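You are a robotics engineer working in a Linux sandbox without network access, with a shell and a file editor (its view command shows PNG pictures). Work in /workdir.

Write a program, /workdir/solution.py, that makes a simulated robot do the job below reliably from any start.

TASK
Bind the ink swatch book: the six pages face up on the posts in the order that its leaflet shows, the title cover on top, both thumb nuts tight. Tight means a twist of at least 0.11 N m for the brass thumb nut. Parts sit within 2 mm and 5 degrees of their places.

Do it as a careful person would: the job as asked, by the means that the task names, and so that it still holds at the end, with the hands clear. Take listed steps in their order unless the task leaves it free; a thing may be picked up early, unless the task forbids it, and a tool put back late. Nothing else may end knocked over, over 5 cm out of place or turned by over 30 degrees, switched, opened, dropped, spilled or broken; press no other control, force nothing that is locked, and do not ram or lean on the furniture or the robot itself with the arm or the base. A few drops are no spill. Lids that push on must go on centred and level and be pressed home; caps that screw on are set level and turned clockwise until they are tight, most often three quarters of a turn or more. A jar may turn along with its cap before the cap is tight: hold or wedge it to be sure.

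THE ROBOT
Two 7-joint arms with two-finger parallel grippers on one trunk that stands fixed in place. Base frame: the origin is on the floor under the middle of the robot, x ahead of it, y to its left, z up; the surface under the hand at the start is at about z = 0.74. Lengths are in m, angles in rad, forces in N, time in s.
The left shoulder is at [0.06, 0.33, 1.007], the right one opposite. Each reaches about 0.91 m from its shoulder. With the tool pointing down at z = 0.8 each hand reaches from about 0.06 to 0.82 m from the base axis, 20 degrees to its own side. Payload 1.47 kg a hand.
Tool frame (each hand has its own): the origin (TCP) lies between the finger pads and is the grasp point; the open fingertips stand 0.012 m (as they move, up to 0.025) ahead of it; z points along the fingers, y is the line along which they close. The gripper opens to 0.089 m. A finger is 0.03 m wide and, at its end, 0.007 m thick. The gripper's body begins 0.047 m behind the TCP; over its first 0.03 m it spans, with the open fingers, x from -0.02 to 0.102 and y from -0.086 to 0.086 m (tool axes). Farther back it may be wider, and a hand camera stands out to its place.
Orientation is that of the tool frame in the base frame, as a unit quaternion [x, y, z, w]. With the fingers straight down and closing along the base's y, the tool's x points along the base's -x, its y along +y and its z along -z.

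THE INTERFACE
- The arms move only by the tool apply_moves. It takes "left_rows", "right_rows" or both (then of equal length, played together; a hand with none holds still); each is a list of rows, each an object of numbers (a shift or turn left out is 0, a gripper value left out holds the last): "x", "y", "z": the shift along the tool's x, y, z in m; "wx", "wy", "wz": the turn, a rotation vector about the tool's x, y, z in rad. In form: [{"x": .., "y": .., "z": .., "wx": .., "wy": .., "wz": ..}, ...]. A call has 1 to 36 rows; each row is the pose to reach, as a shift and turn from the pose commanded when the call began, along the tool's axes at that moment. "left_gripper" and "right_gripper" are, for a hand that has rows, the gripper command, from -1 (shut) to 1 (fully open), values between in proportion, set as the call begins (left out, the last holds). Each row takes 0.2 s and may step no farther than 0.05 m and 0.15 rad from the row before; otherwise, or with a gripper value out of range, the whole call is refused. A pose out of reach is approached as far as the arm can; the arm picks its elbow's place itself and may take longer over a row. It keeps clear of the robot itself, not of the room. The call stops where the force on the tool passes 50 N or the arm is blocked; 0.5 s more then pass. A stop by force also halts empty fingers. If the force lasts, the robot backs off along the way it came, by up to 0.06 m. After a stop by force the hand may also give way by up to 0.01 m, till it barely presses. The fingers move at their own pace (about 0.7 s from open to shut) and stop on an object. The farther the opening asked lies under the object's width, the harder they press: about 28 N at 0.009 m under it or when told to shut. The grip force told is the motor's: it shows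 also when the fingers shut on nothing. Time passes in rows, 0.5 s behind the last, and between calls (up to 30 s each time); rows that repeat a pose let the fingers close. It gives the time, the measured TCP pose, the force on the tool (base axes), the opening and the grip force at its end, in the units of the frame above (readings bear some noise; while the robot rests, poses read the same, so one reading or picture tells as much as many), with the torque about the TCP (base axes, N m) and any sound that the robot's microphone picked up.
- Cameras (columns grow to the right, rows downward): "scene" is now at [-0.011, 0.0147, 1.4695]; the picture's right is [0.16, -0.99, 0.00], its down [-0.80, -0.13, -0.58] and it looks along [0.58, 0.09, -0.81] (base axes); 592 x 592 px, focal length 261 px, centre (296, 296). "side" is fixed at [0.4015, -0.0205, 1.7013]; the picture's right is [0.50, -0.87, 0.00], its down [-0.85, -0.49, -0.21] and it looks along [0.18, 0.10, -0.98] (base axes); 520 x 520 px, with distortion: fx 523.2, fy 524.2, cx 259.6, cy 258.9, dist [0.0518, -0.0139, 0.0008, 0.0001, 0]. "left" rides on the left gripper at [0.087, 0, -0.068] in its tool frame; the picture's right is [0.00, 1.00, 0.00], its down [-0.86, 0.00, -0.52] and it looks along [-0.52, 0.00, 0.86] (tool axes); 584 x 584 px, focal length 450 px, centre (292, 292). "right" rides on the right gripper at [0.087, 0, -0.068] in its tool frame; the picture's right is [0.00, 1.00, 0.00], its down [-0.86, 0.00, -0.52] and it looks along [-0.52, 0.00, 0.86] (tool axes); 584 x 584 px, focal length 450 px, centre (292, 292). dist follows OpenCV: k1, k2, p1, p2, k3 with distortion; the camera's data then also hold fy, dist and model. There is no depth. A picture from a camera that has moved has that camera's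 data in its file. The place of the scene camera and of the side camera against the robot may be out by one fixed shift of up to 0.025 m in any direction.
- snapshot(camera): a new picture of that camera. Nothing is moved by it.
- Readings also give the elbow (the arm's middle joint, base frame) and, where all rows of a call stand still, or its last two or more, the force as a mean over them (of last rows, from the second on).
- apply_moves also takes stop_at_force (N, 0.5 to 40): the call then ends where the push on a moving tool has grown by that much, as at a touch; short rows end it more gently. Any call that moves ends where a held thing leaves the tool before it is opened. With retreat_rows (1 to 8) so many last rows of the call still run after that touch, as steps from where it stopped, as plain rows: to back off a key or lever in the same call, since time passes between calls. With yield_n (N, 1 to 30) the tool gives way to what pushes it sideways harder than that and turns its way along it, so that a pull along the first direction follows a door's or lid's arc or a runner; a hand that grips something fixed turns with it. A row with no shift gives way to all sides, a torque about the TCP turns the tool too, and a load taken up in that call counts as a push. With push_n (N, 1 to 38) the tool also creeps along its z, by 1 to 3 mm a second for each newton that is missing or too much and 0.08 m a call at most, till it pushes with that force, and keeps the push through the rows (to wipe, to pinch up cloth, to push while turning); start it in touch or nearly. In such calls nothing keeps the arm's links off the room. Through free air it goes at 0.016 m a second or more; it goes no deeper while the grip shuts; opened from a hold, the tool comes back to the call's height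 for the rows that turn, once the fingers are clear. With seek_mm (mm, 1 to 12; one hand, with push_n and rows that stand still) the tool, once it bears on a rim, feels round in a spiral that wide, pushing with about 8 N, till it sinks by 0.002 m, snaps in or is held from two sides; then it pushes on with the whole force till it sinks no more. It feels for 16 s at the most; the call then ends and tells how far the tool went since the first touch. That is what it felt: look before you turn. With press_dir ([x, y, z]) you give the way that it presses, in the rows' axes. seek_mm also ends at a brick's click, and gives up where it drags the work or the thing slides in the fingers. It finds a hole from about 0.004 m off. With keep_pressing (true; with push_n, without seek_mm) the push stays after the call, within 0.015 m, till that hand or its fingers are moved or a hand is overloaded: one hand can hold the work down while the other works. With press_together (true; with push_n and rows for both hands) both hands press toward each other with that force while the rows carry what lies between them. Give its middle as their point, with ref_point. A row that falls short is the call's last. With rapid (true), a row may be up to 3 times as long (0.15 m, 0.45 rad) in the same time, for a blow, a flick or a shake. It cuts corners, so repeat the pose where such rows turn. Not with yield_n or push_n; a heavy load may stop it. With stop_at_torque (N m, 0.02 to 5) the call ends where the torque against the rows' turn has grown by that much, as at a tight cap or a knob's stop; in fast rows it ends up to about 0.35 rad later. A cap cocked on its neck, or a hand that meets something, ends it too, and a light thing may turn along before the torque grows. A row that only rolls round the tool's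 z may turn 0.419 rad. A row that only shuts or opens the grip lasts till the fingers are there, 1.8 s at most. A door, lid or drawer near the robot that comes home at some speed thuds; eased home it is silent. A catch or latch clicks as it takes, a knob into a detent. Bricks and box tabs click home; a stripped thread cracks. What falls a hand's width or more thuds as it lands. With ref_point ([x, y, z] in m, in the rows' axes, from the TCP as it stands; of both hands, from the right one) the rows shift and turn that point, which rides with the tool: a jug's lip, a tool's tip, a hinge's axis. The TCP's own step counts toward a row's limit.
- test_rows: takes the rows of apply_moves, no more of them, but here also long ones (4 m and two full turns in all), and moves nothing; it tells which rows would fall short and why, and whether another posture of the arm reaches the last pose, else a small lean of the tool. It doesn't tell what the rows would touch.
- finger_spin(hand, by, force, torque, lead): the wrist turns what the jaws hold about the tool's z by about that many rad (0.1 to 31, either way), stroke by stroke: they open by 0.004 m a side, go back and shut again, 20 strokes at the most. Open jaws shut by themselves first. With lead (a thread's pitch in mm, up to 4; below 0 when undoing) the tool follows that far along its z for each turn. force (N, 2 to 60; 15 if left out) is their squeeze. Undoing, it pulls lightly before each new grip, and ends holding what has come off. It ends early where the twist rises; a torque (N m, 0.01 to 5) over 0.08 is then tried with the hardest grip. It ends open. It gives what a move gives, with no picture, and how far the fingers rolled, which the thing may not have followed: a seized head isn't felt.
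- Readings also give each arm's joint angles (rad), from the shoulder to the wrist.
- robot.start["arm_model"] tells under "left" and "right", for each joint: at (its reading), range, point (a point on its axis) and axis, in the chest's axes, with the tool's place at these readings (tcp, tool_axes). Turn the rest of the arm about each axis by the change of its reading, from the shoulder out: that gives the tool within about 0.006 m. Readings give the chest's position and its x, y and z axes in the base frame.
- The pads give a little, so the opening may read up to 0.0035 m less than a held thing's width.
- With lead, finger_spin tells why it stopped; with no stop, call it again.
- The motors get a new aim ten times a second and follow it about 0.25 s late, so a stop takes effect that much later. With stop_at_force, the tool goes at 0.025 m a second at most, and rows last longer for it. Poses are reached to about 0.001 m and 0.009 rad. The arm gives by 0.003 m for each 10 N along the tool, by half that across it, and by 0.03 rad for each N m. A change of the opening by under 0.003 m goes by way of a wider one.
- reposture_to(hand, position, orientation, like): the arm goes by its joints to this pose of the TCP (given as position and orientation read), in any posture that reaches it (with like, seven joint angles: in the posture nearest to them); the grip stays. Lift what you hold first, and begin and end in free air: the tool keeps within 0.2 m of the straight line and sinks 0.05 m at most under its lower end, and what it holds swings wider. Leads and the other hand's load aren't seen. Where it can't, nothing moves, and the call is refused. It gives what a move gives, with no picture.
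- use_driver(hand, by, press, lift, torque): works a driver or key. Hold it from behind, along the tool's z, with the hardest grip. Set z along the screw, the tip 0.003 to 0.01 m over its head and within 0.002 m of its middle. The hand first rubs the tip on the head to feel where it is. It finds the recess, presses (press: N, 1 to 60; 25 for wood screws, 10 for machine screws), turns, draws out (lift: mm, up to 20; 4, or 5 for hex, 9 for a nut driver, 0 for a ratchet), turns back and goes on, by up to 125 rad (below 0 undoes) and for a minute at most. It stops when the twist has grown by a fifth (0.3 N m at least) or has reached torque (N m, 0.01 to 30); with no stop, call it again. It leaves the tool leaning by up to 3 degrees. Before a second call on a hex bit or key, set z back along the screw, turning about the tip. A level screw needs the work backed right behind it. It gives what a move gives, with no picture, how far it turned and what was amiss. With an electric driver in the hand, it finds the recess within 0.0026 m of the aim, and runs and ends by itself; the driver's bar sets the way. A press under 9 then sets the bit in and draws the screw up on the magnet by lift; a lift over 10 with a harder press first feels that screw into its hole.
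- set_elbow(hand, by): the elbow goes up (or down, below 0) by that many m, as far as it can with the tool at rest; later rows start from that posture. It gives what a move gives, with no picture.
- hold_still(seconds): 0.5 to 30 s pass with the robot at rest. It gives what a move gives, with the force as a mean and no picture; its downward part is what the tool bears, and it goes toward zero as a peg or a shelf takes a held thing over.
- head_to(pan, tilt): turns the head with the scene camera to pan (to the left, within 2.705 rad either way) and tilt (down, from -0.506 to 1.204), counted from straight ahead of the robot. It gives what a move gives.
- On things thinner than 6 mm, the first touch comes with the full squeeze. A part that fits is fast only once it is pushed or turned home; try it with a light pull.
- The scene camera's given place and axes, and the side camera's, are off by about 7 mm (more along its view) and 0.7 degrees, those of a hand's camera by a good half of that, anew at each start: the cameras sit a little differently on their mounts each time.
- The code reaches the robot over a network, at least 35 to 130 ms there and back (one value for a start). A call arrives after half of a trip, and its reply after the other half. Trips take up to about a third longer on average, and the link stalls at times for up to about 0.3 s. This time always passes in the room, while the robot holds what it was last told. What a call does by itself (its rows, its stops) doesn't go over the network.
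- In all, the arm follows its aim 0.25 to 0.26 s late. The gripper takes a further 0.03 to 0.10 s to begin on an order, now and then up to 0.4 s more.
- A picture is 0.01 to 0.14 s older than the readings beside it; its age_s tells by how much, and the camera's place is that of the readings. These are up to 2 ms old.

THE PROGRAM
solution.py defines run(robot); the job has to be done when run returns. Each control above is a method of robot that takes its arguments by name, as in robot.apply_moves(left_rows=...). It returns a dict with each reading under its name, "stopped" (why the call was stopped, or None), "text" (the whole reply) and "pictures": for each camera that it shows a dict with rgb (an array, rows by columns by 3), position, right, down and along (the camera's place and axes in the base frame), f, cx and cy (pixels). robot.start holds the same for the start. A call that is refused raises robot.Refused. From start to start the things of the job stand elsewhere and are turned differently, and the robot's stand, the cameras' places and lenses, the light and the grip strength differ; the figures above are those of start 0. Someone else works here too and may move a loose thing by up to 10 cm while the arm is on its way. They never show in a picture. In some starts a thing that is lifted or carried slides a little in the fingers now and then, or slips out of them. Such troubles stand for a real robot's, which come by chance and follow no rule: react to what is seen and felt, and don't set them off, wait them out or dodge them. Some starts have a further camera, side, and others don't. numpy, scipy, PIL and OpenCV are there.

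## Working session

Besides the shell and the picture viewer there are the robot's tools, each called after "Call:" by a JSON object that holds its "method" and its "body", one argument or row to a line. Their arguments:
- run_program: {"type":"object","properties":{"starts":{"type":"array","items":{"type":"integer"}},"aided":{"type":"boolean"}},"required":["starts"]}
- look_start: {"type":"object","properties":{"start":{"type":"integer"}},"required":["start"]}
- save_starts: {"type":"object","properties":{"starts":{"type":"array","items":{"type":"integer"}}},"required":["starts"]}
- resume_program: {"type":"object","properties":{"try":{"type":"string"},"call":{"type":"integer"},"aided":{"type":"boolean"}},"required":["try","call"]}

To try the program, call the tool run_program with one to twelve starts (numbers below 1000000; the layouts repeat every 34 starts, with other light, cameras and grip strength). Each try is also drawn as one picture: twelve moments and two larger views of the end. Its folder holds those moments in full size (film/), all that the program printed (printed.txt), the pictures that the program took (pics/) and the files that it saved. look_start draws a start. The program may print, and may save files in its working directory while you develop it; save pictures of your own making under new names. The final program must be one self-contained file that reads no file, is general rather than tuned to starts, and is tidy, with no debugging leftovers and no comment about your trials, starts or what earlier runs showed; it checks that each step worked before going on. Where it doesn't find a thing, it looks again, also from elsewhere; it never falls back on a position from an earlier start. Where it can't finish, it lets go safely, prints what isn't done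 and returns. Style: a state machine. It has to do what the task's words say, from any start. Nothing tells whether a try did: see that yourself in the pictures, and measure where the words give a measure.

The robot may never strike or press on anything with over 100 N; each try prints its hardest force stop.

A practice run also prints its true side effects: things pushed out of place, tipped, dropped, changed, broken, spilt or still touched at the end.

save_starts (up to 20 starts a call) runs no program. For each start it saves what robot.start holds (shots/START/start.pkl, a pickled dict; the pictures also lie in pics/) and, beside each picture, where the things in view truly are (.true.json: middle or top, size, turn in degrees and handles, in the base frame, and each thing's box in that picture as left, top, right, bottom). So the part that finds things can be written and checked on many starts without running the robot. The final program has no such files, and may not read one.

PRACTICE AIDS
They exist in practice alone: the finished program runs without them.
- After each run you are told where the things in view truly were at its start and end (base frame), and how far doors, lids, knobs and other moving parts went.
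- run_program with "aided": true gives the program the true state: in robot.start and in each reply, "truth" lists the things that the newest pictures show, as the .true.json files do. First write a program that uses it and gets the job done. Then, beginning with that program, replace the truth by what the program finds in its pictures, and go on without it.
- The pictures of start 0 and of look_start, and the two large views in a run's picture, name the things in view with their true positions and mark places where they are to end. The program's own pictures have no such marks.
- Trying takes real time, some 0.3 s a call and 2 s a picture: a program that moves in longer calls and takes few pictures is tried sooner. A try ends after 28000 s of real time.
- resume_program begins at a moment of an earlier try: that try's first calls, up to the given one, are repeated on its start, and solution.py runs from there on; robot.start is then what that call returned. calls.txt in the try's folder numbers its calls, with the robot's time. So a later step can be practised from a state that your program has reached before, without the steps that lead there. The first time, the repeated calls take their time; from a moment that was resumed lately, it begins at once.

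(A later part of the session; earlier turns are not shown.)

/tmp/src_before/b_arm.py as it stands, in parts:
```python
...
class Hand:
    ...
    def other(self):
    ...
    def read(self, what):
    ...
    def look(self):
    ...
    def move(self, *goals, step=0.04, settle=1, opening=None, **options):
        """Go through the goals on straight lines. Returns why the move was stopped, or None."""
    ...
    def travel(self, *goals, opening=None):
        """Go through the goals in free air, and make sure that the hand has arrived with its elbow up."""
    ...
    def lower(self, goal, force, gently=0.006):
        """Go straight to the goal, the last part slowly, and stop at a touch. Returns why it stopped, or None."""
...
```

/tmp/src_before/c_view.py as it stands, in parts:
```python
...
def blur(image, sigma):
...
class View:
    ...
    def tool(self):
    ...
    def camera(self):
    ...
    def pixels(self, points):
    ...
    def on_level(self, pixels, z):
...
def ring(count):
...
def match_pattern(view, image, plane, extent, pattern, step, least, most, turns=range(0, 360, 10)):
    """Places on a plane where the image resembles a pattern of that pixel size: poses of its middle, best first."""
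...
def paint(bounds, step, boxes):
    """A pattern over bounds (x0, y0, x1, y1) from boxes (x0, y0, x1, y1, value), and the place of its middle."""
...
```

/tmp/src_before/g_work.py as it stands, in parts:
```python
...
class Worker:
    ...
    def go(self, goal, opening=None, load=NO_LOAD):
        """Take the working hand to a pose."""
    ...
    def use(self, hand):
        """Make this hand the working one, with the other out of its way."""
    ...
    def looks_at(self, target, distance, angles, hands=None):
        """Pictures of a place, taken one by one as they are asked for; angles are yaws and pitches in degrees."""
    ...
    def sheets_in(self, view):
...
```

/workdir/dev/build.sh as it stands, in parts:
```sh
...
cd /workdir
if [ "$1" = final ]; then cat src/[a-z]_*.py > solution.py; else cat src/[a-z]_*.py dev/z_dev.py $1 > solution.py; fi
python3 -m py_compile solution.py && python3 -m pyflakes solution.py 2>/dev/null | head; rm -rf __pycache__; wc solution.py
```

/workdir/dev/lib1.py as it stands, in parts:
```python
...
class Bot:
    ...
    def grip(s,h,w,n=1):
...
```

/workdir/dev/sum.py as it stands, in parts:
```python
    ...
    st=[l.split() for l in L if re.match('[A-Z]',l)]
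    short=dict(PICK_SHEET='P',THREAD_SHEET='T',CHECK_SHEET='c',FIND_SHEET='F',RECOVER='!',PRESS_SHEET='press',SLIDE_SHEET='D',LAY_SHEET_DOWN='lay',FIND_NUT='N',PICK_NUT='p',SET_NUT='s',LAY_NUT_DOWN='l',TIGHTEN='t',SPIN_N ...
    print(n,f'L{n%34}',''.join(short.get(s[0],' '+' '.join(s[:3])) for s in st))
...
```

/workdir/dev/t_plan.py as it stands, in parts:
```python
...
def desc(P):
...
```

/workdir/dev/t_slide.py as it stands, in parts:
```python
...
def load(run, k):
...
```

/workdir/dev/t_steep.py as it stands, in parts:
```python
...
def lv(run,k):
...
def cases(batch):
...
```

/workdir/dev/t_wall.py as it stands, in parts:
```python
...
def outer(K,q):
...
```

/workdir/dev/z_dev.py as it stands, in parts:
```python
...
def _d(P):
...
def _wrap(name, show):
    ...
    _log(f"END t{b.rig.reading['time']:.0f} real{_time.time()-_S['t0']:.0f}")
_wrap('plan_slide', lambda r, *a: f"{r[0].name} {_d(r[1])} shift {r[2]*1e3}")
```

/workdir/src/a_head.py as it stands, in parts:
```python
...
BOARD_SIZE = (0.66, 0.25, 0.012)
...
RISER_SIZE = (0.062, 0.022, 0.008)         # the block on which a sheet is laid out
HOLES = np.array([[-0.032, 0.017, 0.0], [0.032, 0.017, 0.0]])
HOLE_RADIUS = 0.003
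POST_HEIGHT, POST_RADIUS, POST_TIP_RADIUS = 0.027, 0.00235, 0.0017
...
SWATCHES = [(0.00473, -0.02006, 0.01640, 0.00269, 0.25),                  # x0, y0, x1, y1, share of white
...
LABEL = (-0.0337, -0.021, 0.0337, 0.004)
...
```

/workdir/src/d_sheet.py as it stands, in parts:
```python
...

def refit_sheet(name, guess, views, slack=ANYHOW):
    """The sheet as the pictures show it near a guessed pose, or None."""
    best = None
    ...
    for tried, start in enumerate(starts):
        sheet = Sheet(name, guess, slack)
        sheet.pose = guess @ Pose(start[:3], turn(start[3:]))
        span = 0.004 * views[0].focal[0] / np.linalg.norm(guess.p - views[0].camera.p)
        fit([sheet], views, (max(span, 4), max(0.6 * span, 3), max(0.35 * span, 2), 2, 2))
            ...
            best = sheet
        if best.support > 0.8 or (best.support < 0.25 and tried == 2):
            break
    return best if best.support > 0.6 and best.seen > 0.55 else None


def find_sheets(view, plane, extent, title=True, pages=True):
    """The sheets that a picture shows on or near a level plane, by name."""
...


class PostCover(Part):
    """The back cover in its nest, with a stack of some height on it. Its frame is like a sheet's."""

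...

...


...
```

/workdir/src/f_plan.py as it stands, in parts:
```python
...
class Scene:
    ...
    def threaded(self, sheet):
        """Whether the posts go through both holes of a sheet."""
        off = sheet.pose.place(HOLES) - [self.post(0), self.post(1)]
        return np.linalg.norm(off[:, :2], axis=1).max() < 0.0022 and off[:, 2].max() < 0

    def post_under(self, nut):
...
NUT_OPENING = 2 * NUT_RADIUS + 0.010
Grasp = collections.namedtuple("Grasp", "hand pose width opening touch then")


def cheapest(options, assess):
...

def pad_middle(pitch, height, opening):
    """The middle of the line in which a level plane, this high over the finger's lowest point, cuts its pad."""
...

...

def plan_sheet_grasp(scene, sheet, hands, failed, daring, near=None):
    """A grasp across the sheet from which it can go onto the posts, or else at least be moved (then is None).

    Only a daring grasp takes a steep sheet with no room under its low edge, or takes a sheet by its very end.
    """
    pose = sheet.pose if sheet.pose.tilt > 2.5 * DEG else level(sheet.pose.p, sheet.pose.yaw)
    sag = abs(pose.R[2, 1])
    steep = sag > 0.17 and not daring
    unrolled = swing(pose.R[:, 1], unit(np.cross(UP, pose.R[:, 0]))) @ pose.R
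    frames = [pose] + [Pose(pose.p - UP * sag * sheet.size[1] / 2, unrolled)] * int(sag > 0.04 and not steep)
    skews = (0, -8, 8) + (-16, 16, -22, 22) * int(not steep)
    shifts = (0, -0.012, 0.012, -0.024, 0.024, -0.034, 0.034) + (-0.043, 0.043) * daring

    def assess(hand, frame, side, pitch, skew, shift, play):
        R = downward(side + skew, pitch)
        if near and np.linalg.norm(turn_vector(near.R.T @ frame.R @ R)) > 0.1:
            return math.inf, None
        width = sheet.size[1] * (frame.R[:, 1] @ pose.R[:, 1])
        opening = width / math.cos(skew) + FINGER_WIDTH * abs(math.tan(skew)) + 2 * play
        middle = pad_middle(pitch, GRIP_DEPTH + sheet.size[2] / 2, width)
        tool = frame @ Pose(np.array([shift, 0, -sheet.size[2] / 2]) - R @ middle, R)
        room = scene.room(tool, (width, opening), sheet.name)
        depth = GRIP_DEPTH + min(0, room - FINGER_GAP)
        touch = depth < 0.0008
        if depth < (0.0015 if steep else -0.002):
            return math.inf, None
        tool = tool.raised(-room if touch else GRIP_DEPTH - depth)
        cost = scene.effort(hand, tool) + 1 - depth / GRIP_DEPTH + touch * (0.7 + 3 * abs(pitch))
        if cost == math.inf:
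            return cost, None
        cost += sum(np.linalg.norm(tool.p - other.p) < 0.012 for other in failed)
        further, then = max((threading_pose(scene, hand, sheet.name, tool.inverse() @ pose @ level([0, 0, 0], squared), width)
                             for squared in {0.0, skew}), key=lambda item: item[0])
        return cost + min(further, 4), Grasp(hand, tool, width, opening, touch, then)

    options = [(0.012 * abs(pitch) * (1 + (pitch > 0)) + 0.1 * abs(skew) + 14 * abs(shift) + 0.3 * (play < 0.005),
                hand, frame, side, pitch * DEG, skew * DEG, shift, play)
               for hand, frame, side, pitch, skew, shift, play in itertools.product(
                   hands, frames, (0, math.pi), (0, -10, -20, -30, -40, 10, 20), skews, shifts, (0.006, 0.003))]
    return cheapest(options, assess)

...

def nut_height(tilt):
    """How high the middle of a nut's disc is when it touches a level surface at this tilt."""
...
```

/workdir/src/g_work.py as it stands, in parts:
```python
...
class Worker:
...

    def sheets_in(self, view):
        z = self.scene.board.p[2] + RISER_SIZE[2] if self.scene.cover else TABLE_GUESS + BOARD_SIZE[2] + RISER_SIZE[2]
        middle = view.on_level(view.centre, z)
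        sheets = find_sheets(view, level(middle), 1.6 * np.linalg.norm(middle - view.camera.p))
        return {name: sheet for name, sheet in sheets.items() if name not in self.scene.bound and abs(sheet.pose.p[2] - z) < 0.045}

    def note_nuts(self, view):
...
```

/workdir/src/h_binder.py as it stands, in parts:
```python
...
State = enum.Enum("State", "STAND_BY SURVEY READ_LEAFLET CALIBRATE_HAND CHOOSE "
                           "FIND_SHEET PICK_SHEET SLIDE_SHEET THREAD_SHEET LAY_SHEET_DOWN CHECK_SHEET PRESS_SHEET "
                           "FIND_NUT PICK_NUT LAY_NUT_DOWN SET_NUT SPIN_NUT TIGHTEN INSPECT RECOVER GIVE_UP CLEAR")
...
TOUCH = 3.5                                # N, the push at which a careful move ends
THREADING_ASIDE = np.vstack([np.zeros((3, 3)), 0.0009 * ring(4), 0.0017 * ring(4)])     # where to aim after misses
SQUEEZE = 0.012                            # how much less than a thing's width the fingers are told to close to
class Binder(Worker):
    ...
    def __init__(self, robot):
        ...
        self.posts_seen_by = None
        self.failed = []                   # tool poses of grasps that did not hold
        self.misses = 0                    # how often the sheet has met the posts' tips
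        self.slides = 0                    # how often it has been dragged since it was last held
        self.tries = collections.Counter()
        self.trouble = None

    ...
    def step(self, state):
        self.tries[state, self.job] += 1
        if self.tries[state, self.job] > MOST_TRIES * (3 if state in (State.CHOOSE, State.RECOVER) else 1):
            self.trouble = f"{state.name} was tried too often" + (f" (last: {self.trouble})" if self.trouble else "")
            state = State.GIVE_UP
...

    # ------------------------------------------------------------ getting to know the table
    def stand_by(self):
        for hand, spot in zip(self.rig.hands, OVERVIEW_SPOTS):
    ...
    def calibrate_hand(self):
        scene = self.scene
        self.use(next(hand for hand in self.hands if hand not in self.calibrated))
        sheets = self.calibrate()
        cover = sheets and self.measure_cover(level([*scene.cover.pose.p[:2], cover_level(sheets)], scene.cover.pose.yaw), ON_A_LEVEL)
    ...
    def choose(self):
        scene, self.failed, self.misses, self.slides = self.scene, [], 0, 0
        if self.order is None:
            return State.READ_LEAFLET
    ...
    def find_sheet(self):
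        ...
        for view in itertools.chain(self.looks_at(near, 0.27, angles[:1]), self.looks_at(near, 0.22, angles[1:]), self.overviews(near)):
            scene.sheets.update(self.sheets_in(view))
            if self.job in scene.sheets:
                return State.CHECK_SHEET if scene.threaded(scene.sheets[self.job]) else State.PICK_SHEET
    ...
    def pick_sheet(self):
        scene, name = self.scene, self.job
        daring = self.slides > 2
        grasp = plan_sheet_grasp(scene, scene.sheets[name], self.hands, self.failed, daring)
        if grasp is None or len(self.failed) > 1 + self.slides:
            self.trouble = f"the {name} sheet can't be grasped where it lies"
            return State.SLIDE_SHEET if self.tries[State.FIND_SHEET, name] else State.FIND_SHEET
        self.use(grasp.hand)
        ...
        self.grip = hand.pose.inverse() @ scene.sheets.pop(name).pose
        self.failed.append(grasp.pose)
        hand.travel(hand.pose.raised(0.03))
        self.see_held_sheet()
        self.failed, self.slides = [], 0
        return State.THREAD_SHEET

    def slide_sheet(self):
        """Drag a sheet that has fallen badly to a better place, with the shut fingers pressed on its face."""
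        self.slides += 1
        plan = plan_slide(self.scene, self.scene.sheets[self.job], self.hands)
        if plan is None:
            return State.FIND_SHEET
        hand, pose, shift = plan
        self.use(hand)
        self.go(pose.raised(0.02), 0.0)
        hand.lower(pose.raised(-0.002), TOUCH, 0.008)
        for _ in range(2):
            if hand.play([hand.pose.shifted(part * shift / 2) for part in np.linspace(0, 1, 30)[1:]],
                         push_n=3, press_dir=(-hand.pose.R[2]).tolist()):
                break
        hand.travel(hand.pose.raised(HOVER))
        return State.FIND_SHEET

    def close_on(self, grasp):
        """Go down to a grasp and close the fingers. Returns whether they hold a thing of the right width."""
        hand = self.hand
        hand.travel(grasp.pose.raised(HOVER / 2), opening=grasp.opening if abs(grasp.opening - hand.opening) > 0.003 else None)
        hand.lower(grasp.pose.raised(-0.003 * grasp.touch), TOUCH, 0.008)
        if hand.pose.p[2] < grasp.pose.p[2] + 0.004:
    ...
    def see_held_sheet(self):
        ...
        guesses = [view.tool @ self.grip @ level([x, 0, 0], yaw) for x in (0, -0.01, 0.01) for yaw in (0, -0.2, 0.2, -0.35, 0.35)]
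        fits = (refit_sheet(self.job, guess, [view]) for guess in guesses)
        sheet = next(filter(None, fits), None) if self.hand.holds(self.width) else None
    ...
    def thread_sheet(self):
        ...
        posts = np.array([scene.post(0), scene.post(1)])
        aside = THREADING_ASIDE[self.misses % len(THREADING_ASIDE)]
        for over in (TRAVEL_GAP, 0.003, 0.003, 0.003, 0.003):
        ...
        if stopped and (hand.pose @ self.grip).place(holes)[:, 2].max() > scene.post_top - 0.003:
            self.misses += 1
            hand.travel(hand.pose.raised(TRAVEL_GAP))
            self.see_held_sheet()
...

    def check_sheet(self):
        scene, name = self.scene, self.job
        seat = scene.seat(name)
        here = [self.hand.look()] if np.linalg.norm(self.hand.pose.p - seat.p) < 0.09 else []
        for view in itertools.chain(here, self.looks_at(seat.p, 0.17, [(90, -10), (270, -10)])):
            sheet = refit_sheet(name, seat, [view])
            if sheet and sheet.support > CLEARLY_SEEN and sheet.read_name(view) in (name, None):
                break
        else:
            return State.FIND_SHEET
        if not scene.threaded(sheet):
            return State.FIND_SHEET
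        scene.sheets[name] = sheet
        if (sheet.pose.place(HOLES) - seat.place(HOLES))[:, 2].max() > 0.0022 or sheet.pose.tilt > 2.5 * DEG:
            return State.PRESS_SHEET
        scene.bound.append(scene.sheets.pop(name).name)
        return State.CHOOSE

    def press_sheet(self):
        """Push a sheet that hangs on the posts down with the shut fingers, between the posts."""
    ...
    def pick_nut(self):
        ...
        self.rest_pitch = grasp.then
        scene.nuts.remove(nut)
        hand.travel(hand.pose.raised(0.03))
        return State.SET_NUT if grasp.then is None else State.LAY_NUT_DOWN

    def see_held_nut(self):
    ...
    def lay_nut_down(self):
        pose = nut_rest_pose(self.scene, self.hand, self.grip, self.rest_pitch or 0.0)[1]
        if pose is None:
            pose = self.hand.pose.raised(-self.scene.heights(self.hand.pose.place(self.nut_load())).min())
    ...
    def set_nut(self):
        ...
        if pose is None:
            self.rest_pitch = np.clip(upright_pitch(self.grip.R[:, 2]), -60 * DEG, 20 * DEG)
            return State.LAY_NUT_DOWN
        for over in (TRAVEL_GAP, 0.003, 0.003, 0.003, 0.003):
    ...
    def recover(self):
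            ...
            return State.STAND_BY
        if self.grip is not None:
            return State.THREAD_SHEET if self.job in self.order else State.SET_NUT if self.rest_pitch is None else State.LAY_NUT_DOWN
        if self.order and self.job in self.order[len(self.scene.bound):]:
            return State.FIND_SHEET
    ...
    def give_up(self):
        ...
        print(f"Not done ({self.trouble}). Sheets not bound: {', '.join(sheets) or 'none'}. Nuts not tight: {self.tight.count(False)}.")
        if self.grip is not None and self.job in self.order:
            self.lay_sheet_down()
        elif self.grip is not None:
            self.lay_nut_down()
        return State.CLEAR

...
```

View /workdir/dev/m1.png

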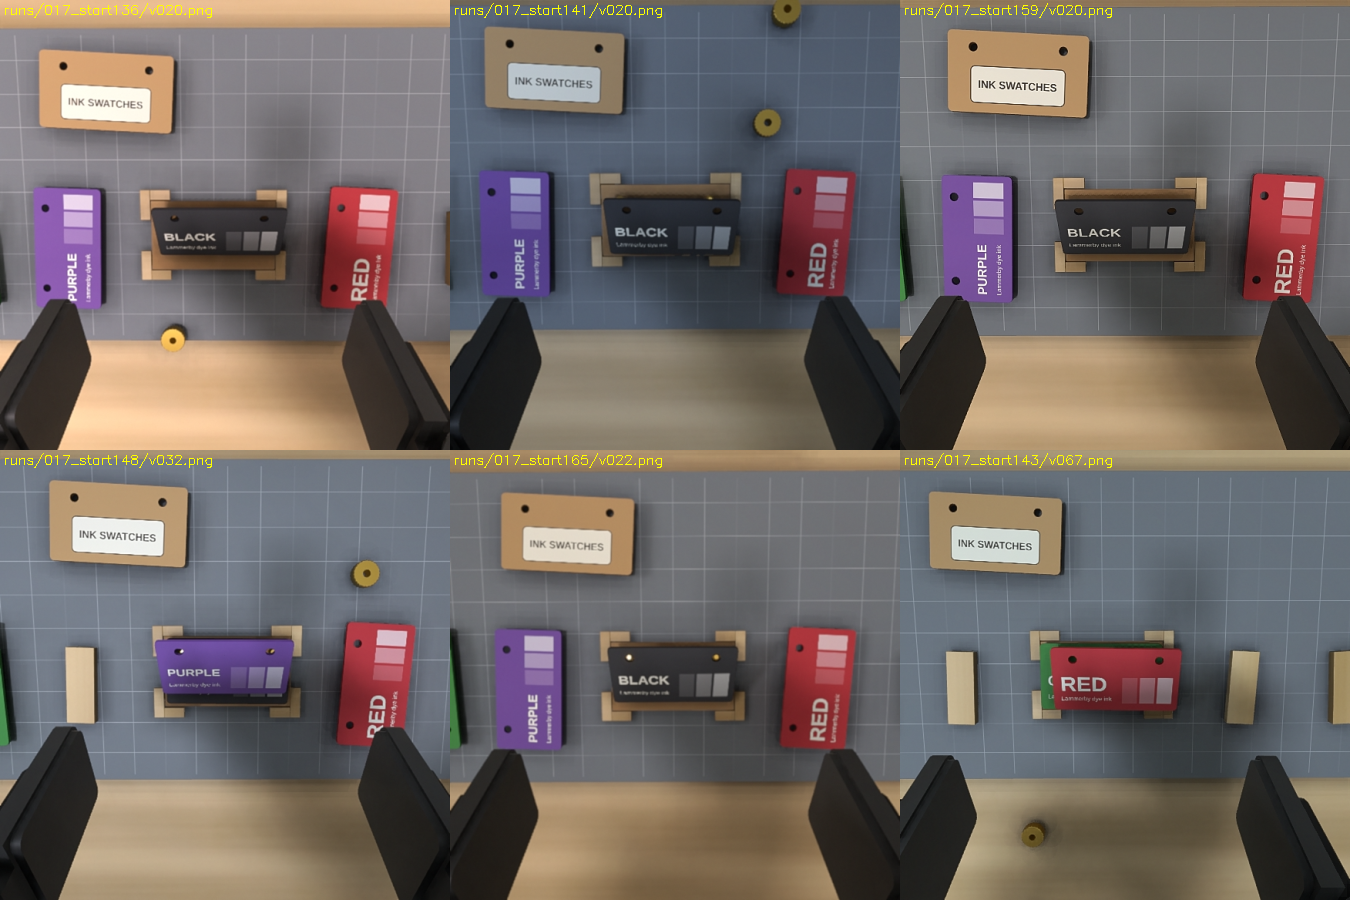

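```bash
cd /workdir && python3 - <<'E'
import re
p='src/d_sheet.py'; s=open(p).read()
a=s.index('def find_sheets('); b=s.index('class PostCover')
s=s[:a]+'''def find_sheets(view, planes, extent, names=(*INKS, TITLE)):
    """The sheets that a picture shows at about the height and the slant of any of these planes, by name."""
    image = blur(np.log(view.rgb.min(axis=2) + 20), 0.0006 * view.focal[0] / np.linalg.norm(planes[0].p - view.camera.p))
    kinds = [(INKS[0], 8, paint((0.0, -0.024, 0.047, 0.011), PATTERN_STEP, SWATCHES))] * any(name in INKS for name in names)
    kinds += [(TITLE, 4, paint((-0.046, -0.026, 0.046, 0.012), PATTERN_STEP, [(*LABEL, 1.0)]))] * (TITLE in names)
    sheets = {}
    for plane, (kind, most, (pattern, middle)) in itertools.product(planes, kinds):
        for pose in match_pattern(view, image, plane, extent, pattern, PATTERN_STEP, 0.6, most):
            guess = Pose(view.on_level(view.pixels(pose.place(-middle)), plane.p[2]), pose.R)
            sheet = refit_sheet(kind, guess, [view])
            name = sheet and sheet.support > CLEARLY_SEEN and sheet.read_name(view)
            if name in names and (name not in sheets or sheet.support > sheets[name].support):
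                sheet.name, sheets[name] = name, sheet
    return sheets


'''+s[b:]
open(p,'w').write(s)
E
cat > dev/t_steep2.py <<'E'
from t_steep import *
C=list(cases(sys.argv[1])); part=int(sys.argv[2]); tilt=float(sys.argv[3]); dz=float(sys.argv[4])
for run,k,name,T in C[part::2]:
    v,_=lv(run,k); c=np.array(T['centre']); dist=np.linalg.norm(c-v.camera.p)
    s=pickle.load(open(sorted(glob.glob(f'/workdir/runs/{run}/s*.pkl'))[8],'rb')); cov=Pose(*s['cover'])
    out=f"{run[-3:]} v{k} {name[:3]} T{T['tilt']}"
    t=time.time()
    best=find_sheets(v,[cov@Pose(UP*dz,turn(tilt*DEG*a)) for a in ring(8)],0.2,[name]).get(name)
    out+=" "+(f"t{best.pose.tilt/DEG:.0f} e{np.linalg.norm(best.pose.p-c)*1e3:.0f} s{best.support:.2f}" if best else 'NONE')+f" {time.time()-t:.0f}s"
    print(out,end=' | ',flush=True)
E
cd dev; export OMP_NUM_THREADS=1; (python3 t_steep2.py 017 0 32 0.016 > /tmp/a0 2>&1 &) ; python3 t_steep2.py 017 1 32 0.016 > /tmp/a1 2>&1; sleep 10; cat /tmp/a0 /tmp/a1
```

```text
136 v20 bla T42 t36 e5 s0.78 3s | 136 v22 bla T42 t36 e5 s0.80 3s | 137 v21 bla T32 t31 e2 s0.93 4s | 137 v35 pur T25 t25 e3 s0.95 5s | 138 v21 bla T38 t38 e4 s0.95 7s | 138 v62 bla T39 t39 e5 s1.00 4s | 138 v64 bla T39 t39 e4 s0.97 3s | 138 v77 bla T42 t42 e4 s0.90 7s | 138 v82 bla T49 NONE 3s | 138 v84 bla T49 NONE 3s | 140 v42 blu T29 t29 e3 s0.99 5s | 140 v79 tit T16 t17 e2 s0.98 2s | 141 v21 bla T33 t34 e3 s0.93 5s | 143 v52 gre T22 t23 e3 s0.98 6s | 143 v54 gre T22 t23 e3 s0.97 5s | 143 v76 tit T16 t18 e3 s0.97 3s | 148 v33 pur T38 t37 e4 s0.99 4s | 148 v41 pur T32 t31 e4 s0.97 4s | 159 v20 bla T36 t36 e3 s1.00 4s | 159 v22 bla T36 t36 e4 s1.00 4s | 165 v22 bla T31 t31 e1 s0.88 5s | 165 v43 pur T32 t32 e3 s1.00 4s | 165 v45 pur T32 t32 e3 s0.97 4s | 165 v54 pur T26 t26 e3 s0.93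 4s | 136 v21 bla T42 t41 e3 s0.93 7s | 137 v20 bla T32 t32 e1 s0.96 4s | 137 v22 bla T31 t31 e2 s0.97 5s | 138 v20 bla T38 t33 e4 s0.78 4s | 138 v22 bla T36 t36 e5 s0.99 5s | 138 v63 bla T39 t39 e4 s0.90 7s | 138 v76 bla T42 t42 e4 s1.00 4s | 138 v79 bla T43 t38 e4 s0.87 4s | 138 v83 bla T49 t49 e4 s0.90 6s | 140 v41 blu T29 t29 e3 s0.97 5s | 140 v71 red T19 t19 e3 s0.99 5s | 141 v20 bla T33 t33 e3 s0.94 6s | 141 v22 bla T33 t33 e3 s0.99 6s | 143 v53 gre T22 t23 e3 s0.97 7s | 143 v67 red T19 t20 e3 s0.99 6s | 148 v32 pur T38 t38 e3 s0.97 3s | 148 v34 pur T38 t38 e3 s0.96 4s | 148 v42 pur T32 t31 e4 s0.98 4s | 159 v21 bla T36 t36 e3 s0.96 4s | 165 v20 bla T31 t31 e3 s0.93 4s | 165 v23 bla T31 t31 e2 s0.89 5s | 165 v44 pur T32 t32 e3 s1.00 4s | 165 v51 pur T26 t26 e3 s0.93 4s | 
```

```bash
cd /workdir && python3 - <<'E'
p='src/d_sheet.py'; s=open(p).read()
s=s.replace("        sheet.pose = guess @ Pose(start[:3], turn(start[3:]))\n","        sheet.pose = (best.pose if best and best.support > 0.7 else guess) @ Pose(start[:3], turn(start[3:]))\n")
s=s.replace("if best.support > 0.8 or (best","if best.support > 0.88 or (best")
open(p,'w').write(s)
E
cd dev; export OMP_NUM_THREADS=1; (python3 t_steep2.py 017 0 35 0.016 > /tmp/a0 2>&1 &) ; python3 t_steep2.py 017 1 35 0.016 > /tmp/a1 2>&1; sleep 15; cat /tmp/a0 /tmp/a1
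```

```text
136 v20 bla T42 t41 e4 s0.98 2s | 136 v22 bla T42 t42 e4 s0.99 3s | 137 v21 bla T32 t31 e2 s0.93 3s | 137 v35 pur T25 t25 e3 s0.95 4s | 138 v21 bla T38 t38 e4 s0.95 5s | 138 v62 bla T39 t39 e5 s1.00 4s | 138 v64 bla T39 t39 e4 s0.97 3s | 138 v77 bla T42 t42 e4 s0.90 6s | 138 v82 bla T49 t48 e3 s1.00 3s | 138 v84 bla T49 t49 e4 s0.98 3s | 140 v42 blu T29 t29 e3 s0.99 4s | 140 v79 tit T16 t17 e2 s0.98 2s | 141 v21 bla T33 t34 e2 s0.94 5s | 143 v52 gre T22 t23 e3 s0.98 4s | 143 v54 gre T22 t23 e3 s0.97 5s | 143 v76 tit T16 t17 e3 s0.97 2s | 148 v33 pur T38 t37 e4 s0.99 3s | 148 v41 pur T32 t31 e4 s0.97 3s | 159 v20 bla T36 t36 e3 s1.00 4s | 159 v22 bla T36 t36 e4 s1.00 3s | 165 v22 bla T31 t31 e1 s0.88 4s | 165 v43 pur T32 t32 e3 s1.00 3s | 165 v45 pur T32 t32 e3 s0.97 4s | 165 v54 pur T26 t26 e3 s0.93 4s | 136 v21 bla T42 t41 e3 s0.93 6s | 137 v20 bla T32 t32 e1 s0.96 3s | 137 v22 bla T31 t31 e2 s0.97 4s | 138 v20 bla T38 t38 e4 s1.00 3s | 138 v22 bla T36 t36 e5 s0.99 4s | 138 v63 bla T39 t39 e4 s0.90 5s | 138 v76 bla T42 t42 e4 s1.00 3s | 138 v79 bla T43 t43 e4 s0.99 3s | 138 v83 bla T49 t49 e4 s0.90 5s | 140 v41 blu T29 t29 e3 s0.97 4s | 140 v71 red T19 t19 e3 s0.99 5s | 141 v20 bla T33 t33 e3 s0.93 5s | 141 v22 bla T33 t33 e3 s0.99 5s | 143 v53 gre T22 t23 e3 s0.97 4s | 143 v67 red T19 t20 e3 s0.99 5s | 148 v32 pur T38 t38 e3 s0.97 3s | 148 v34 pur T38 t38 e3 s0.96 4s | 148 v42 pur T32 t31 e4 s0.98 4s | 159 v21 bla T36 t36 e3 s0.96 4s | 165 v20 bla T31 t31 e3 s0.93 4s | 165 v23 bla T31 t31 e2 s0.89 4s | 165 v44 pur T32 t32 e3 s1.00 4s | 165 v51 pur T26 t26 e3 s0.93 4s | 
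```

```bash
cd /workdir/dev && cat > /tmp/f.py <<'E'
import sys; sys.path.insert(0,'/workdir/dev')
from t_steep import *
run='016_start105'
for f in sorted(glob.glob(f'/workdir/runs/{run}/v*.pkl')):
    d=pickle.load(open(f,'rb'))
    if d['opening']<0.022: break
k=int(f[-7:-4]); v,_=lv(run,k); print(k,v.opening)
im=np.clip(v.rgb[...,::-1]*2.0,0,255).astype(np.uint8); im=cv2.resize(im,None,fx=2,fy=2)
tip=tip_reach(v.opening)
for h in (0,0.008,0.016,0.024,0.032,0.04):
    for t in (0,0.007,0.012,0.017):
        for s in (1,-1):
            p=v.pixels(v.tool.place([0.015 if s>0 else 0.0,s*(v.opening/2+t),tip-h]))
            cv2.circle(im,tuple(((p+.5)*2).astype(int).tolist()),3,(0,0,255) if s>0 else (0,255,0),-1)
cv2.imwrite('/workdir/dev/m1.png',im[400:])
E
python3 /tmp/f.py; ls ../runs/017_start136/ | head -20; ls ../runs/017_start136/film | head
```

```text
80 0.0201
calls.txt
film
film.png
log.txt
pics
printed.txt
s000.pkl
s002.pkl
s004.pkl
s007.pkl
s021.pkl
s037.pkl
s044.pkl
s046.pkl
s047.pkl
s051.pkl
s057.pkl
s061.pkl
s067.pkl
s072.pkl
00_0s.png
01_24s.png
02_71s.png
03_98s.png
04_131s.png
05_171s.png
06_251s.png
07_317s.png
08_400s.png
09_499s.png
```

View /workdir/dev/m1.png

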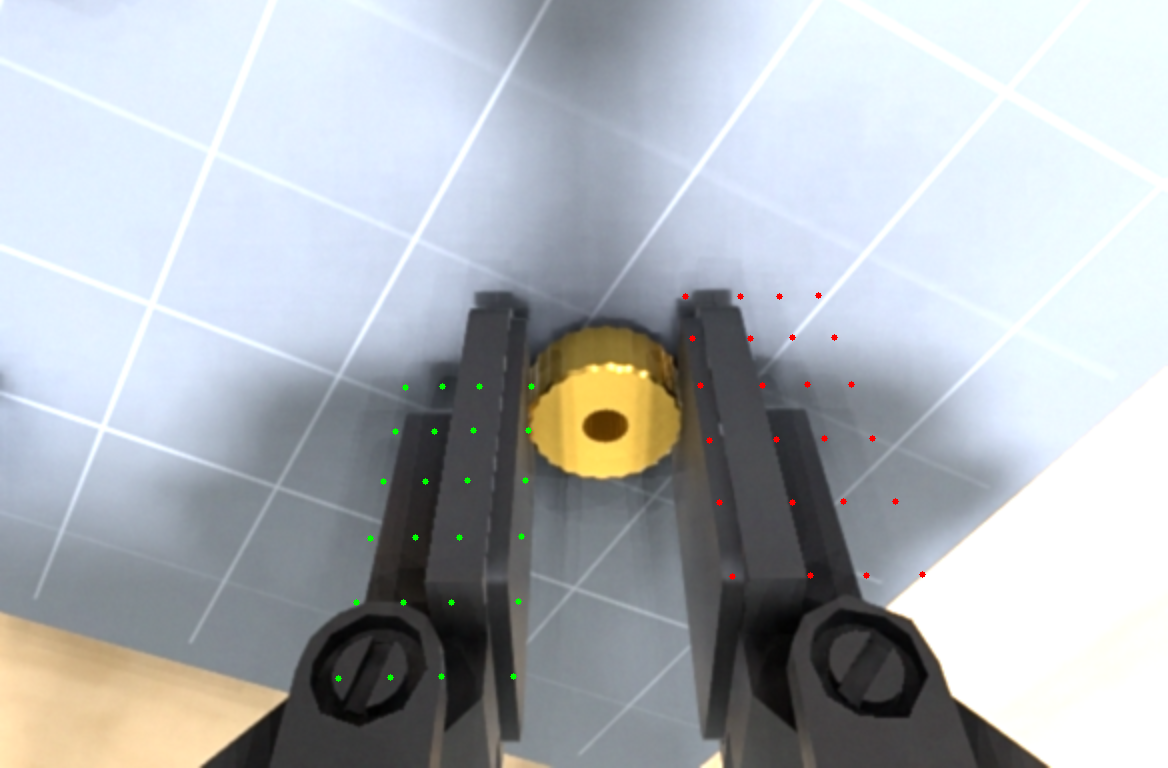

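```bash
cd /workdir && cp -r src /tmp/src_before_push && python3 - <<'E'
p='src/f_plan.py'; s=open(p).read()
def rep(a,b,n=1):
    global s
    assert s.count(a)==n,(a,s.count(a)); s=s.replace(a,b)
rep('''        """Whether the posts go through both holes of a sheet."""
        off = sheet.pose.place(HOLES) - [self.post(0), self.post(1)]
        return np.linalg.norm(off[:, :2], axis=1).max() < 0.0022 and off[:, 2].max() < 0
''','''        """Whether the posts are in both holes of a sheet, if only with their tips."""
        off = sheet.pose.place(HOLES) - [self.post(0), self.post(1)]
        return np.linalg.norm(off[:, :2], axis=1).max() < HOLE_RADIUS and off[:, 2].max() < 0.004
''')
a=s.index('def plan_sheet_grasp('); b=s.index('def nut_height(')
s=s[:a]+'''def plan_sheet_grasp(scene, sheet, hands, failed, daring, near=None):
    """A grasp across the sheet from which it can go onto the posts, or else at least be moved (then is None).

    Where there is no room under the sheet's edges, the fingers touch the ground before they close.
    Only a daring grasp does so askew or at a sloping sheet, or takes a sheet by its very end.
    """
    pose = sheet.pose if sheet.pose.tilt > 2.5 * DEG else level(sheet.pose.p, sheet.pose.yaw)
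    sag = abs(pose.R[2, 1])
    steep = sag > (0.34 if daring else 0.17)
    unrolled = swing(pose.R[:, 1], unit(np.cross(UP, pose.R[:, 0]))) @ pose.R
    frames = [pose] + [Pose(pose.p - UP * sag * sheet.size[1] / 2, unrolled)] * int(sag > 0.04 and not steep)
    skews = (0, -8, 8) + (-16, 16, -22, 22) * int(not steep)
    shifts = (0, -0.012, 0.012, -0.024, 0.024, -0.034, 0.034) + (-0.043, 0.043) * daring

    def assess(hand, frame, side, pitch, skew, shift, play):
        R = downward(side + skew, pitch)
        if near and np.linalg.norm(turn_vector(near.R.T @ frame.R @ R)) > 0.1:
            return math.inf, None
        width = sheet.size[1] * (frame.R[:, 1] @ pose.R[:, 1])
        opening = width / math.cos(skew) + FINGER_WIDTH * abs(math.tan(skew)) + 2 * play
        middle = pad_middle(pitch, GRIP_DEPTH + sheet.size[2] / 2, width)
        tool = frame @ Pose(np.array([shift, 0, -sheet.size[2] / 2]) - R @ middle, R)
        room = scene.room(tool, (width, opening), sheet.name)
        depth = GRIP_DEPTH + min(0, room - FINGER_GAP)
        touch = depth < 0.0008
        if depth < (0.0015 if steep or (abs(skew) > 10 * DEG and not daring) else -0.002):
            return math.inf, None
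        if touch and scene.room(tool, (opening,), sheet.name) - room > tip_reach(width) - tip_reach(opening) + 0.0015:
            return math.inf, None
        tool = tool.raised(-room if touch else GRIP_DEPTH - depth)
        cost = scene.effort(hand, tool) + 1 - depth / GRIP_DEPTH + touch * (0.7 + 3 * abs(pitch))
        if cost == math.inf:
            return cost, None
        cost += times_tried(tool, failed)
        further, then = max((threading_pose(scene, hand, sheet.name, tool.inverse() @ pose @ level([0, 0, 0], squared), width)
                             for squared in {0.0, skew}), key=lambda item: item[0])
        return cost + min(further, 4), Grasp(hand, tool, width, opening, touch, then)

    options = [(0.012 * abs(pitch) * (1 + (pitch > 0)) + 0.1 * abs(skew) + 14 * abs(shift) + 0.3 * (play < 0.005),
                hand, frame, side, pitch * DEG, skew * DEG, shift, play)
               for hand, frame, side, pitch, skew, shift, play in itertools.product(
                   hands, frames, (0, math.pi), (0, -10, -20, -30, -40, 10, 20), skews, shifts, (0.006, 0.003))]
    return cheapest(options, assess)


def push_costs(scene, sheet, shifts, flat):
    """For shifts along a line, by which the sheet would come to lie as flat so shifted: how bad each one is.

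    What counts are steps up on the way, and bumps at the end under the sheet and where the fingers would grasp it.
    """
    x, y, thickness = np.array(sheet.size) * [0.5, 0.5, 1]

    def patch(pose, x, y):
        return pose.place(grid(np.linspace(-x, x, 25), np.linspace(-y, y, 14), [-thickness]))

    def ground(points):
        return points[:, 2] - scene.heights(shifts[:, None] + points, sheet.name)

    underside = patch(sheet.pose, x, y)
    below = ground(underside)
    reach = underside @ unit(shifts[0])
    ahead = below[:, reach > reach.max() - 0.008].max(axis=1)
    steps = np.maximum(ahead - np.minimum.accumulate(ahead), (below - underside[:, 2]).max(axis=1) - 0.002)
    needed = np.vstack([patch(flat, x + 0.003, y + 0.003), patch(flat, 0.6 * FINGER_WIDTH, y + 0.018)])
    bumps = ground(needed).max(axis=1) - ground(patch(flat, 0.02, 0.006)).min(axis=1)
    return 300 * np.maximum.accumulate(steps) + 150 * bumps + 5 * np.linalg.norm(shifts, axis=1)


def plan_push(scene, sheet, hands, failed):
    """How the back of the shut fingers can push a sheet by an edge to a better place; None if they can't."""
    def assess(hand, R, point, way, length):
        height, overhang = scene.heights(point, sheet.name), -(R[:, 2] @ way)
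        behind = 0.004 + 0.005 * (height > 0.011) + height * overhang
        front = [pad_middle(math.asin(-R[2, 0]), 0.002, 0)[0], FINGER_THICKNESS * np.sign(R[:, 1] @ way), tip_reach(0)]
        tool, shift = Pose(point - way * behind - R @ front, R), way * (behind + length)
        rooms = [scene.room(tool.shifted(way * gone), (0.0,), sheet.name) for gone in np.arange(0, behind + length + 0.004, 0.004)]
        touch = min(rooms) < sheet.size[2] + 0.003
        if touch and (min(rooms) < sheet.size[2] - 0.0015 or rooms[0] > min(rooms) + 0.001):
            return math.inf, None
        tool = tool.raised(FINGER_GAP * (not touch) - min(rooms))
        cost = max(scene.effort(hand, tool), scene.effort(hand, tool.shifted(shift))) + 1.5 * times_tried(tool, failed)
        return cost, Push(hand, tool, shift, touch)

    options, lengths = [], np.arange(0.006, 0.111, 0.003)
    for axis, sign in itertools.product((0, 1), (1, -1)):
        half, along = sheet.size[axis] / 2, sheet.pose.R[:, 1 - axis]
        edge = sheet.pose.p + sign * half * sheet.pose.R[:, axis]
        way = unit(np.cross(UP, along))
        way *= np.sign(way @ (sheet.pose.p - edge))
        costs = push_costs(scene, sheet, np.outer(lengths, way), level(edge + half * way, sheet.pose.yaw))
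        for k, (rank, hand), side, pitch, roll, aside in itertools.product(
                np.argsort(costs)[:3], enumerate(hands), (90, 270), (0, -10, -20), (0, 15, 30), (0, -0.01, 0.01)):
            R = turn(np.cross(UP, way) * roll * DEG) @ downward(math.atan2(way[1], way[0]) + side * DEG, pitch * DEG)
            cost = costs[k] + 0.1 * rank + 0.04 * abs(pitch) + 0.02 * abs(roll - max(0, sheet.pose.tilt / DEG - 25)) + 30 * abs(aside)
            options.append((cost, hand, R, edge + aside * along, way, lengths[k]))
    return cheapest(options, assess)


'''+s[b:]
rep('''Grasp = collections.namedtuple("Grasp", "hand pose width opening touch then")
''','''Grasp = collections.namedtuple("Grasp", "hand pose width opening touch then")
Push = collections.namedtuple("Push", "hand pose shift touch")
''')
rep('''def pad_middle(''','''def times_tried(pose, tried):
    return sum(np.linalg.norm(pose.p - other.p) < 0.012 for other in tried)


def pad_middle(''')
open(p,'w').write(s)

p='src/d_sheet.py'; s=open(p).read()
rep('''def refit_sheet(name, guess, views, slack=ANYHOW):
    """The sheet as the pictures show it near a guessed pose, or None."""''','''def refit_sheet(name, guess, views, in_view=0.55):
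    """The sheet as the pictures show it near a guessed pose, with at least that share of it in view, or None."""''')
rep("sheet = Sheet(name, guess, slack)\n","sheet = Sheet(name, guess)\n")
rep("best.seen > 0.55 else None","best.seen > in_view else None")
open(p,'w').write(s)

p='src/g_work.py'; s=open(p).read()
rep('''    def sheets_in(self, view):
        z = self.scene.board.p[2] + RISER_SIZE[2] if self.scene.cover else TABLE_GUESS + BOARD_SIZE[2] + RISER_SIZE[2]
        middle = view.on_level(view.centre, z)
        sheets = find_sheets(view, level(middle), 1.6 * np.linalg.norm(middle - view.camera.p))
        return {name: sheet for name, sheet in sheets.items() if name not in self.scene.bound and abs(sheet.pose.p[2] - z) < 0.045}
''','''    def sheets_in(self, view, lost=None):
        """The loose sheets in a picture. One that is lost is also sought leaning on the posts."""
        scene = self.scene
        z = (scene.board.p[2] if scene.cover else TABLE_GUESS + BOARD_SIZE[2]) + RISER_SIZE[2]
        middle = view.on_level(view.centre, z)
        sheets = list(find_sheets(view, [level(middle)], 1.6 * np.linalg.norm(middle - view.camera.p)).values())
        if lost:
            slopes = [scene.cover.pose @ Pose(UP * 0.6 * POST_HEIGHT, turn(35 * DEG * axis)) for axis in ring(8)]
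            sheets += find_sheets(view, slopes, 0.2, [lost]).values()
        return {sheet.name: sheet for sheet in sorted(sheets, key=lambda sheet: sheet.support)
                if sheet.name not in scene.bound and abs(sheet.pose.p[2] - z) < 0.045}
''')
open(p,'w').write(s)

p='src/h_binder.py'; s=open(p).read()
rep("SLIDE_SHEET THREAD","PUSH_SHEET THREAD")
rep("# where to aim after misses","# where to aim, try by try")
rep('''        self.failed = []                   # tool poses of grasps that did not hold
        self.misses = 0                    # how often the sheet has met the posts' tips
        self.slides = 0                    # how often it has been dragged since it was last held
        self.tries = collections.Counter()
''','''        self.failed = []                   # tool poses of grasps that did not hold
        self.pushed = []                   # tool poses from which the sheet has been pushed
        self.tries = collections.Counter()         # of each state for each job
        self.lately = collections.Counter()        # of each state since the part was chosen or last picked up
''')
rep('''        self.tries[state, self.job] += 1
''','''        self.tries[state, self.job] += 1
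        self.lately[state] += 1
''')
rep('''    # ------------------------------------------------------------ getting to know the table
''','''    def start_afresh(self):
        self.failed, self.pushed = [], []
        self.lately.clear()

    # ------------------------------------------------------------ getting to know the table
''')
rep('''        scene, self.failed, self.misses, self.slides = self.scene, [], 0, 0
''','''        scene = self.scene
        self.start_afresh()
''')
rep("scene.sheets.update(self.sheets_in(view))\n            if self.job in","scene.sheets.update(self.sheets_in(view, self.job))\n            if self.job in")
rep('''        daring = self.slides > 2
''','''        daring = self.lately[State.PUSH_SHEET] > 2
''')
rep('''len(self.failed) > 1 + self.slides:''','''len(self.failed) > 1:''')
rep('''State.SLIDE_SHEET if self.tries[State.FIND_SHEET, name] else''','''State.PUSH_SHEET if self.lately[State.FIND_SHEET] else''')
a=s.index('        self.failed.append(grasp.pose)\n        hand.travel(hand.pose.raised(0.03))\n        self.see_held_sheet()'); b=s.index('    def close_on(')
s=s[:a]+'''        self.failed.append(grasp.pose)
        hand.travel(hand.pose.raised(0.03))
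        self.see_held_sheet()
        self.start_afresh()
        return State.THREAD_SHEET

    def push_sheet(self):
        """Push a sheet that has fallen badly to where it can be grasped."""
        self.failed = []
        push = plan_push(self.scene, self.scene.sheets[self.job], self.hands, self.pushed)
        if push is None:
            return State.FIND_SHEET
        self.pushed.append(push.pose)
        self.use(push.hand)
        hand = self.hand
        self.go(push.pose.raised(HOVER), 0.0)
        hand.lower(push.pose.raised(-0.003 * push.touch), TOUCH, 0.008)
        if hand.pose.p[2] < push.pose.p[2] + 0.002:
            start = hand.pose
            hand.move(start.shifted(push.shift), step=0.004, stop_at_force=2 * TOUCH)
            hand.move(hand.pose.shifted(0.4 * (start.p - hand.pose.p)), step=0.004, stop_at_force=2 * TOUCH)
        hand.travel(hand.pose.raised(HOVER))
        return State.FIND_SHEET

'''+s[b:]
rep("hand.lower(grasp.pose.raised(-0.003 * grasp.touch), TOUCH, 0.008)","hand.lower(grasp.pose.raised(-0.006 * grasp.touch), TOUCH, 0.008)")
rep("fits = (refit_sheet(self.job, guess, [view]) for guess in guesses)","fits = (refit_sheet(self.job, guess, [view], 0.3) for guess in guesses)")
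rep("aside = THREADING_ASIDE[self.misses % len(THREADING_ASIDE)]","aside = THREADING_ASIDE[(self.lately[State.THREAD_SHEET] - 1) % len(THREADING_ASIDE)]")
rep("            self.misses += 1\n","")
a=s.index('    def check_sheet('); b=s.index('    def press_sheet(')
s=s[:a]+'''    def check_sheet(self):
        """Make sure that the right sheet lies flat on the stack, with the posts through its holes."""
        scene, name = self.scene, self.job
        seat, presses = scene.seat(name), self.lately[State.PRESS_SHEET]
        here = [self.hand.look()] if np.linalg.norm(self.hand.pose.p - seat.p) < 0.09 else []
        views = itertools.chain(here, self.looks_at(seat.p, 0.17, [(90, -10), (270, -10)]))
        fits = ((refit_sheet(name, guess, [view]), view) for view in views for guess in (seat, scene.sheets[name].pose))
        sheet = next((sheet for sheet, view in fits if sheet and sheet.support > CLEARLY_SEEN and sheet.read_name(view) in (name, None)), None)
        if sheet is None or not scene.threaded(sheet):
            return State.FIND_SHEET
        scene.sheets[name] = sheet
        high = (sheet.pose.place(HOLES) - seat.place(HOLES))[:, 2].max()
        if high > (0.005 if presses else 0.0022) or sheet.pose.tilt > 2.5 * DEG:
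            return State.PRESS_SHEET if presses < 2 + self.lately[State.PUSH_SHEET] else State.PICK_SHEET
        scene.bound.append(scene.sheets.pop(name).name)
        return State.CHOOSE

'''+s[b:]
rep('''        scene.nuts.remove(nut)
        hand.travel(hand.pose.raised(0.03))
''','''        scene.nuts.remove(nut)
        hand.travel(hand.pose.raised(0.03))
        self.lately.clear()
''')
rep('''        pose = nut_rest_pose(self.scene, self.hand, self.grip, self.rest_pitch or 0.0)[1]
''','''        upright = np.clip(upright_pitch(self.grip.R[:, 2]), -60 * DEG, 20 * DEG)
        pose = nut_rest_pose(self.scene, self.hand, self.grip, upright if self.rest_pitch is None else self.rest_pitch)[1]
''')
rep('''            self.rest_pitch = np.clip(upright_pitch(self.grip.R[:, 2]), -60 * DEG, 20 * DEG)
''','')
rep('''        if self.grip is not None:
            return State.THREAD_SHEET if self.job in self.order else State.SET_NUT if self.rest_pitch is None else State.LAY_NUT_DOWN
''','''        if self.grip is not None and self.job in self.order:
            return State.THREAD_SHEET if self.lately[State.RECOVER] < 3 else State.LAY_SHEET_DOWN
        if self.grip is not None:
            return State.SET_NUT if self.lately[State.RECOVER] < 3 and self.rest_pitch is None else State.LAY_NUT_DOWN
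''')
open(p,'w').write(s)

p='dev/z_dev.py'; s=open(p).read()
rep('''_wrap('plan_slide', lambda r, *a: f"{r[0].name} {_d(r[1])} shift {r[2]*1e3}")''','''_wrap('plan_push', lambda r, *a: f"{r[0].name} {_d(r[1])} shift {r[2]*1e3} touch{r[3]}")''')
open(p,'w').write(s)
E
sed -i "s/SLIDE_SHEET='D'/SLIDE_SHEET='D',PUSH_SHEET='U'/" dev/sum.py
cat > dev/t_push.py <<'E'
from t_slide import *
import re
def slides(batch):
    for d in sorted(glob.glob(f'/workdir/runs/{batch}*')):
        last=None
        for l in open(d+'/log.txt'):
            if l.startswith(('SLIDE_SHEET','PUSH_SHEET')):
                if l.split()[1]!=last: yield d.split('/')[-1],int(l.split()[3][1:])
                last=l.split()[1]
def show(sc,sh,p):
    c=sc.cover.pose; R=c.R.T@sh.pose.R
    o=f"{sh.name[:3]} at{c.local(sh.pose.p)*1e3} yaw{wrap(sh.pose.yaw-c.yaw)/DEG:.0f} n{R[:2,2]}"
    return o+(" NONE" if p is None else f" -> {p.hand.name[0]} tip{c.local(p.pose.place([0,0,tip_reach(0)]))*1e3} {desc(p.pose)} shift{p.shift@c.R*1e3} touch{int(p.touch)}")
if __name__=='__main__':
  np.set_printoptions(precision=1)
  for run,k in slides(sys.argv[1]):
    rig,sc,s=load(run,k); sh=sc.sheets[s['job']]
    t=time.time(); g=plan_sheet_grasp(sc,sh,rig.hands,[],False); t1=time.time(); p=plan_push(sc,sh,rig.hands,[])
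    print(run[-3:],k,'G' if g else '-',show(sc,sh,p),'%.1f %.1fs'%(t1-t,time.time()-t1))
E
cd dev && python3 t_push.py 017
```

```text
136 51 - bla at[ 5.4  3.6 19.2] yaw0 n[ 0.  -0.7] -> l tip[ 5.4 48.4  3. ] y-90 p-0 r15 shift[  0.2 -33.4  -0. ] touch0 0.3 0.1s
137 51 - bla at[35.9 -6.6 15.4] yaw17 n[ 0.2 -0.5] -> l tip[-25.2 -25.3   1.2] y17 p-0 shift[83.3 25.1  0. ] touch0 0.3 0.1s
138 51 - bla at[11.7 -2.2 19.4] yaw8 n[ 0.1 -0.6] -> l tip[ 5.5 42.8  3. ] y-82 p-0 r15 shift[  4.2 -29.9  -0. ] touch0 0.3 0.1s
141 51 - bla at[ 4.4 -5.4 15.6] yaw-1 n[-0.  -0.5] -> l tip[ 4.9 40.3  3. ] y-91 p0 r15 shift[ -0.3 -25.4  -0. ] touch0 0.3 0.1s
143 158 - gre at[-3.8 -3.7 22. ] yaw-0 n[ 0.  -0.4] -> l tip[-3.4 41.8 12.6] y-91 p-0 r15 shift[ -0.2 -26.8  -0. ] touch0 0.3 0.1s
148 89 - pur at[-2.2  3.9 20.7] yaw0 n[ 0.  -0.6] -> l tip[-2.2 49.1  5.4] y-90 p-0 r15 shift[  0.  -32.8  -0. ] touch0 0.3 0.1s
153 237 - tit at[-53.1  69.2   0.4] yaw-1 n[-0. -0.] -> l tip[ 7.8 67.7 -3. ] y179 p-0 shift[-19.    0.5   0. ] touch1 0.6 0.1s
159 52 - bla at[-4.   0.8 19.3] yaw0 n[ 0.  -0.5] -> l tip[-4.  39.1  1.2] y-90 p-0 shift[  0. -24.  -0.] touch0 0.3 0.1s
165 52 - bla at[-0.4  1.2 15.8] yaw0 n[ 0.  -0.5] -> l tip[-0.5 46.8  3. ] y-90 p0 r15 shift[  0.1 -31.5  -0. ] touch0 0.3 0.1s
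165 114 - pur at[-2.  -2.2 19.6] yaw1 n[ 0.  -0.5] -> l tip[-3.  43.6  5.4] y-89 p-0 r15 shift[  0.6 -29.   -0. ] touch0 0.3 0.1s
165 276 - gre at[-159.4   -6.4    0.1] yaw-81 n[-0. -0.] -> l tip[-168.8   51.9   -3. ] y-81 p-0 shift[ 1.6 -9.9 -0. ] touch1 0.6 0.5s
```

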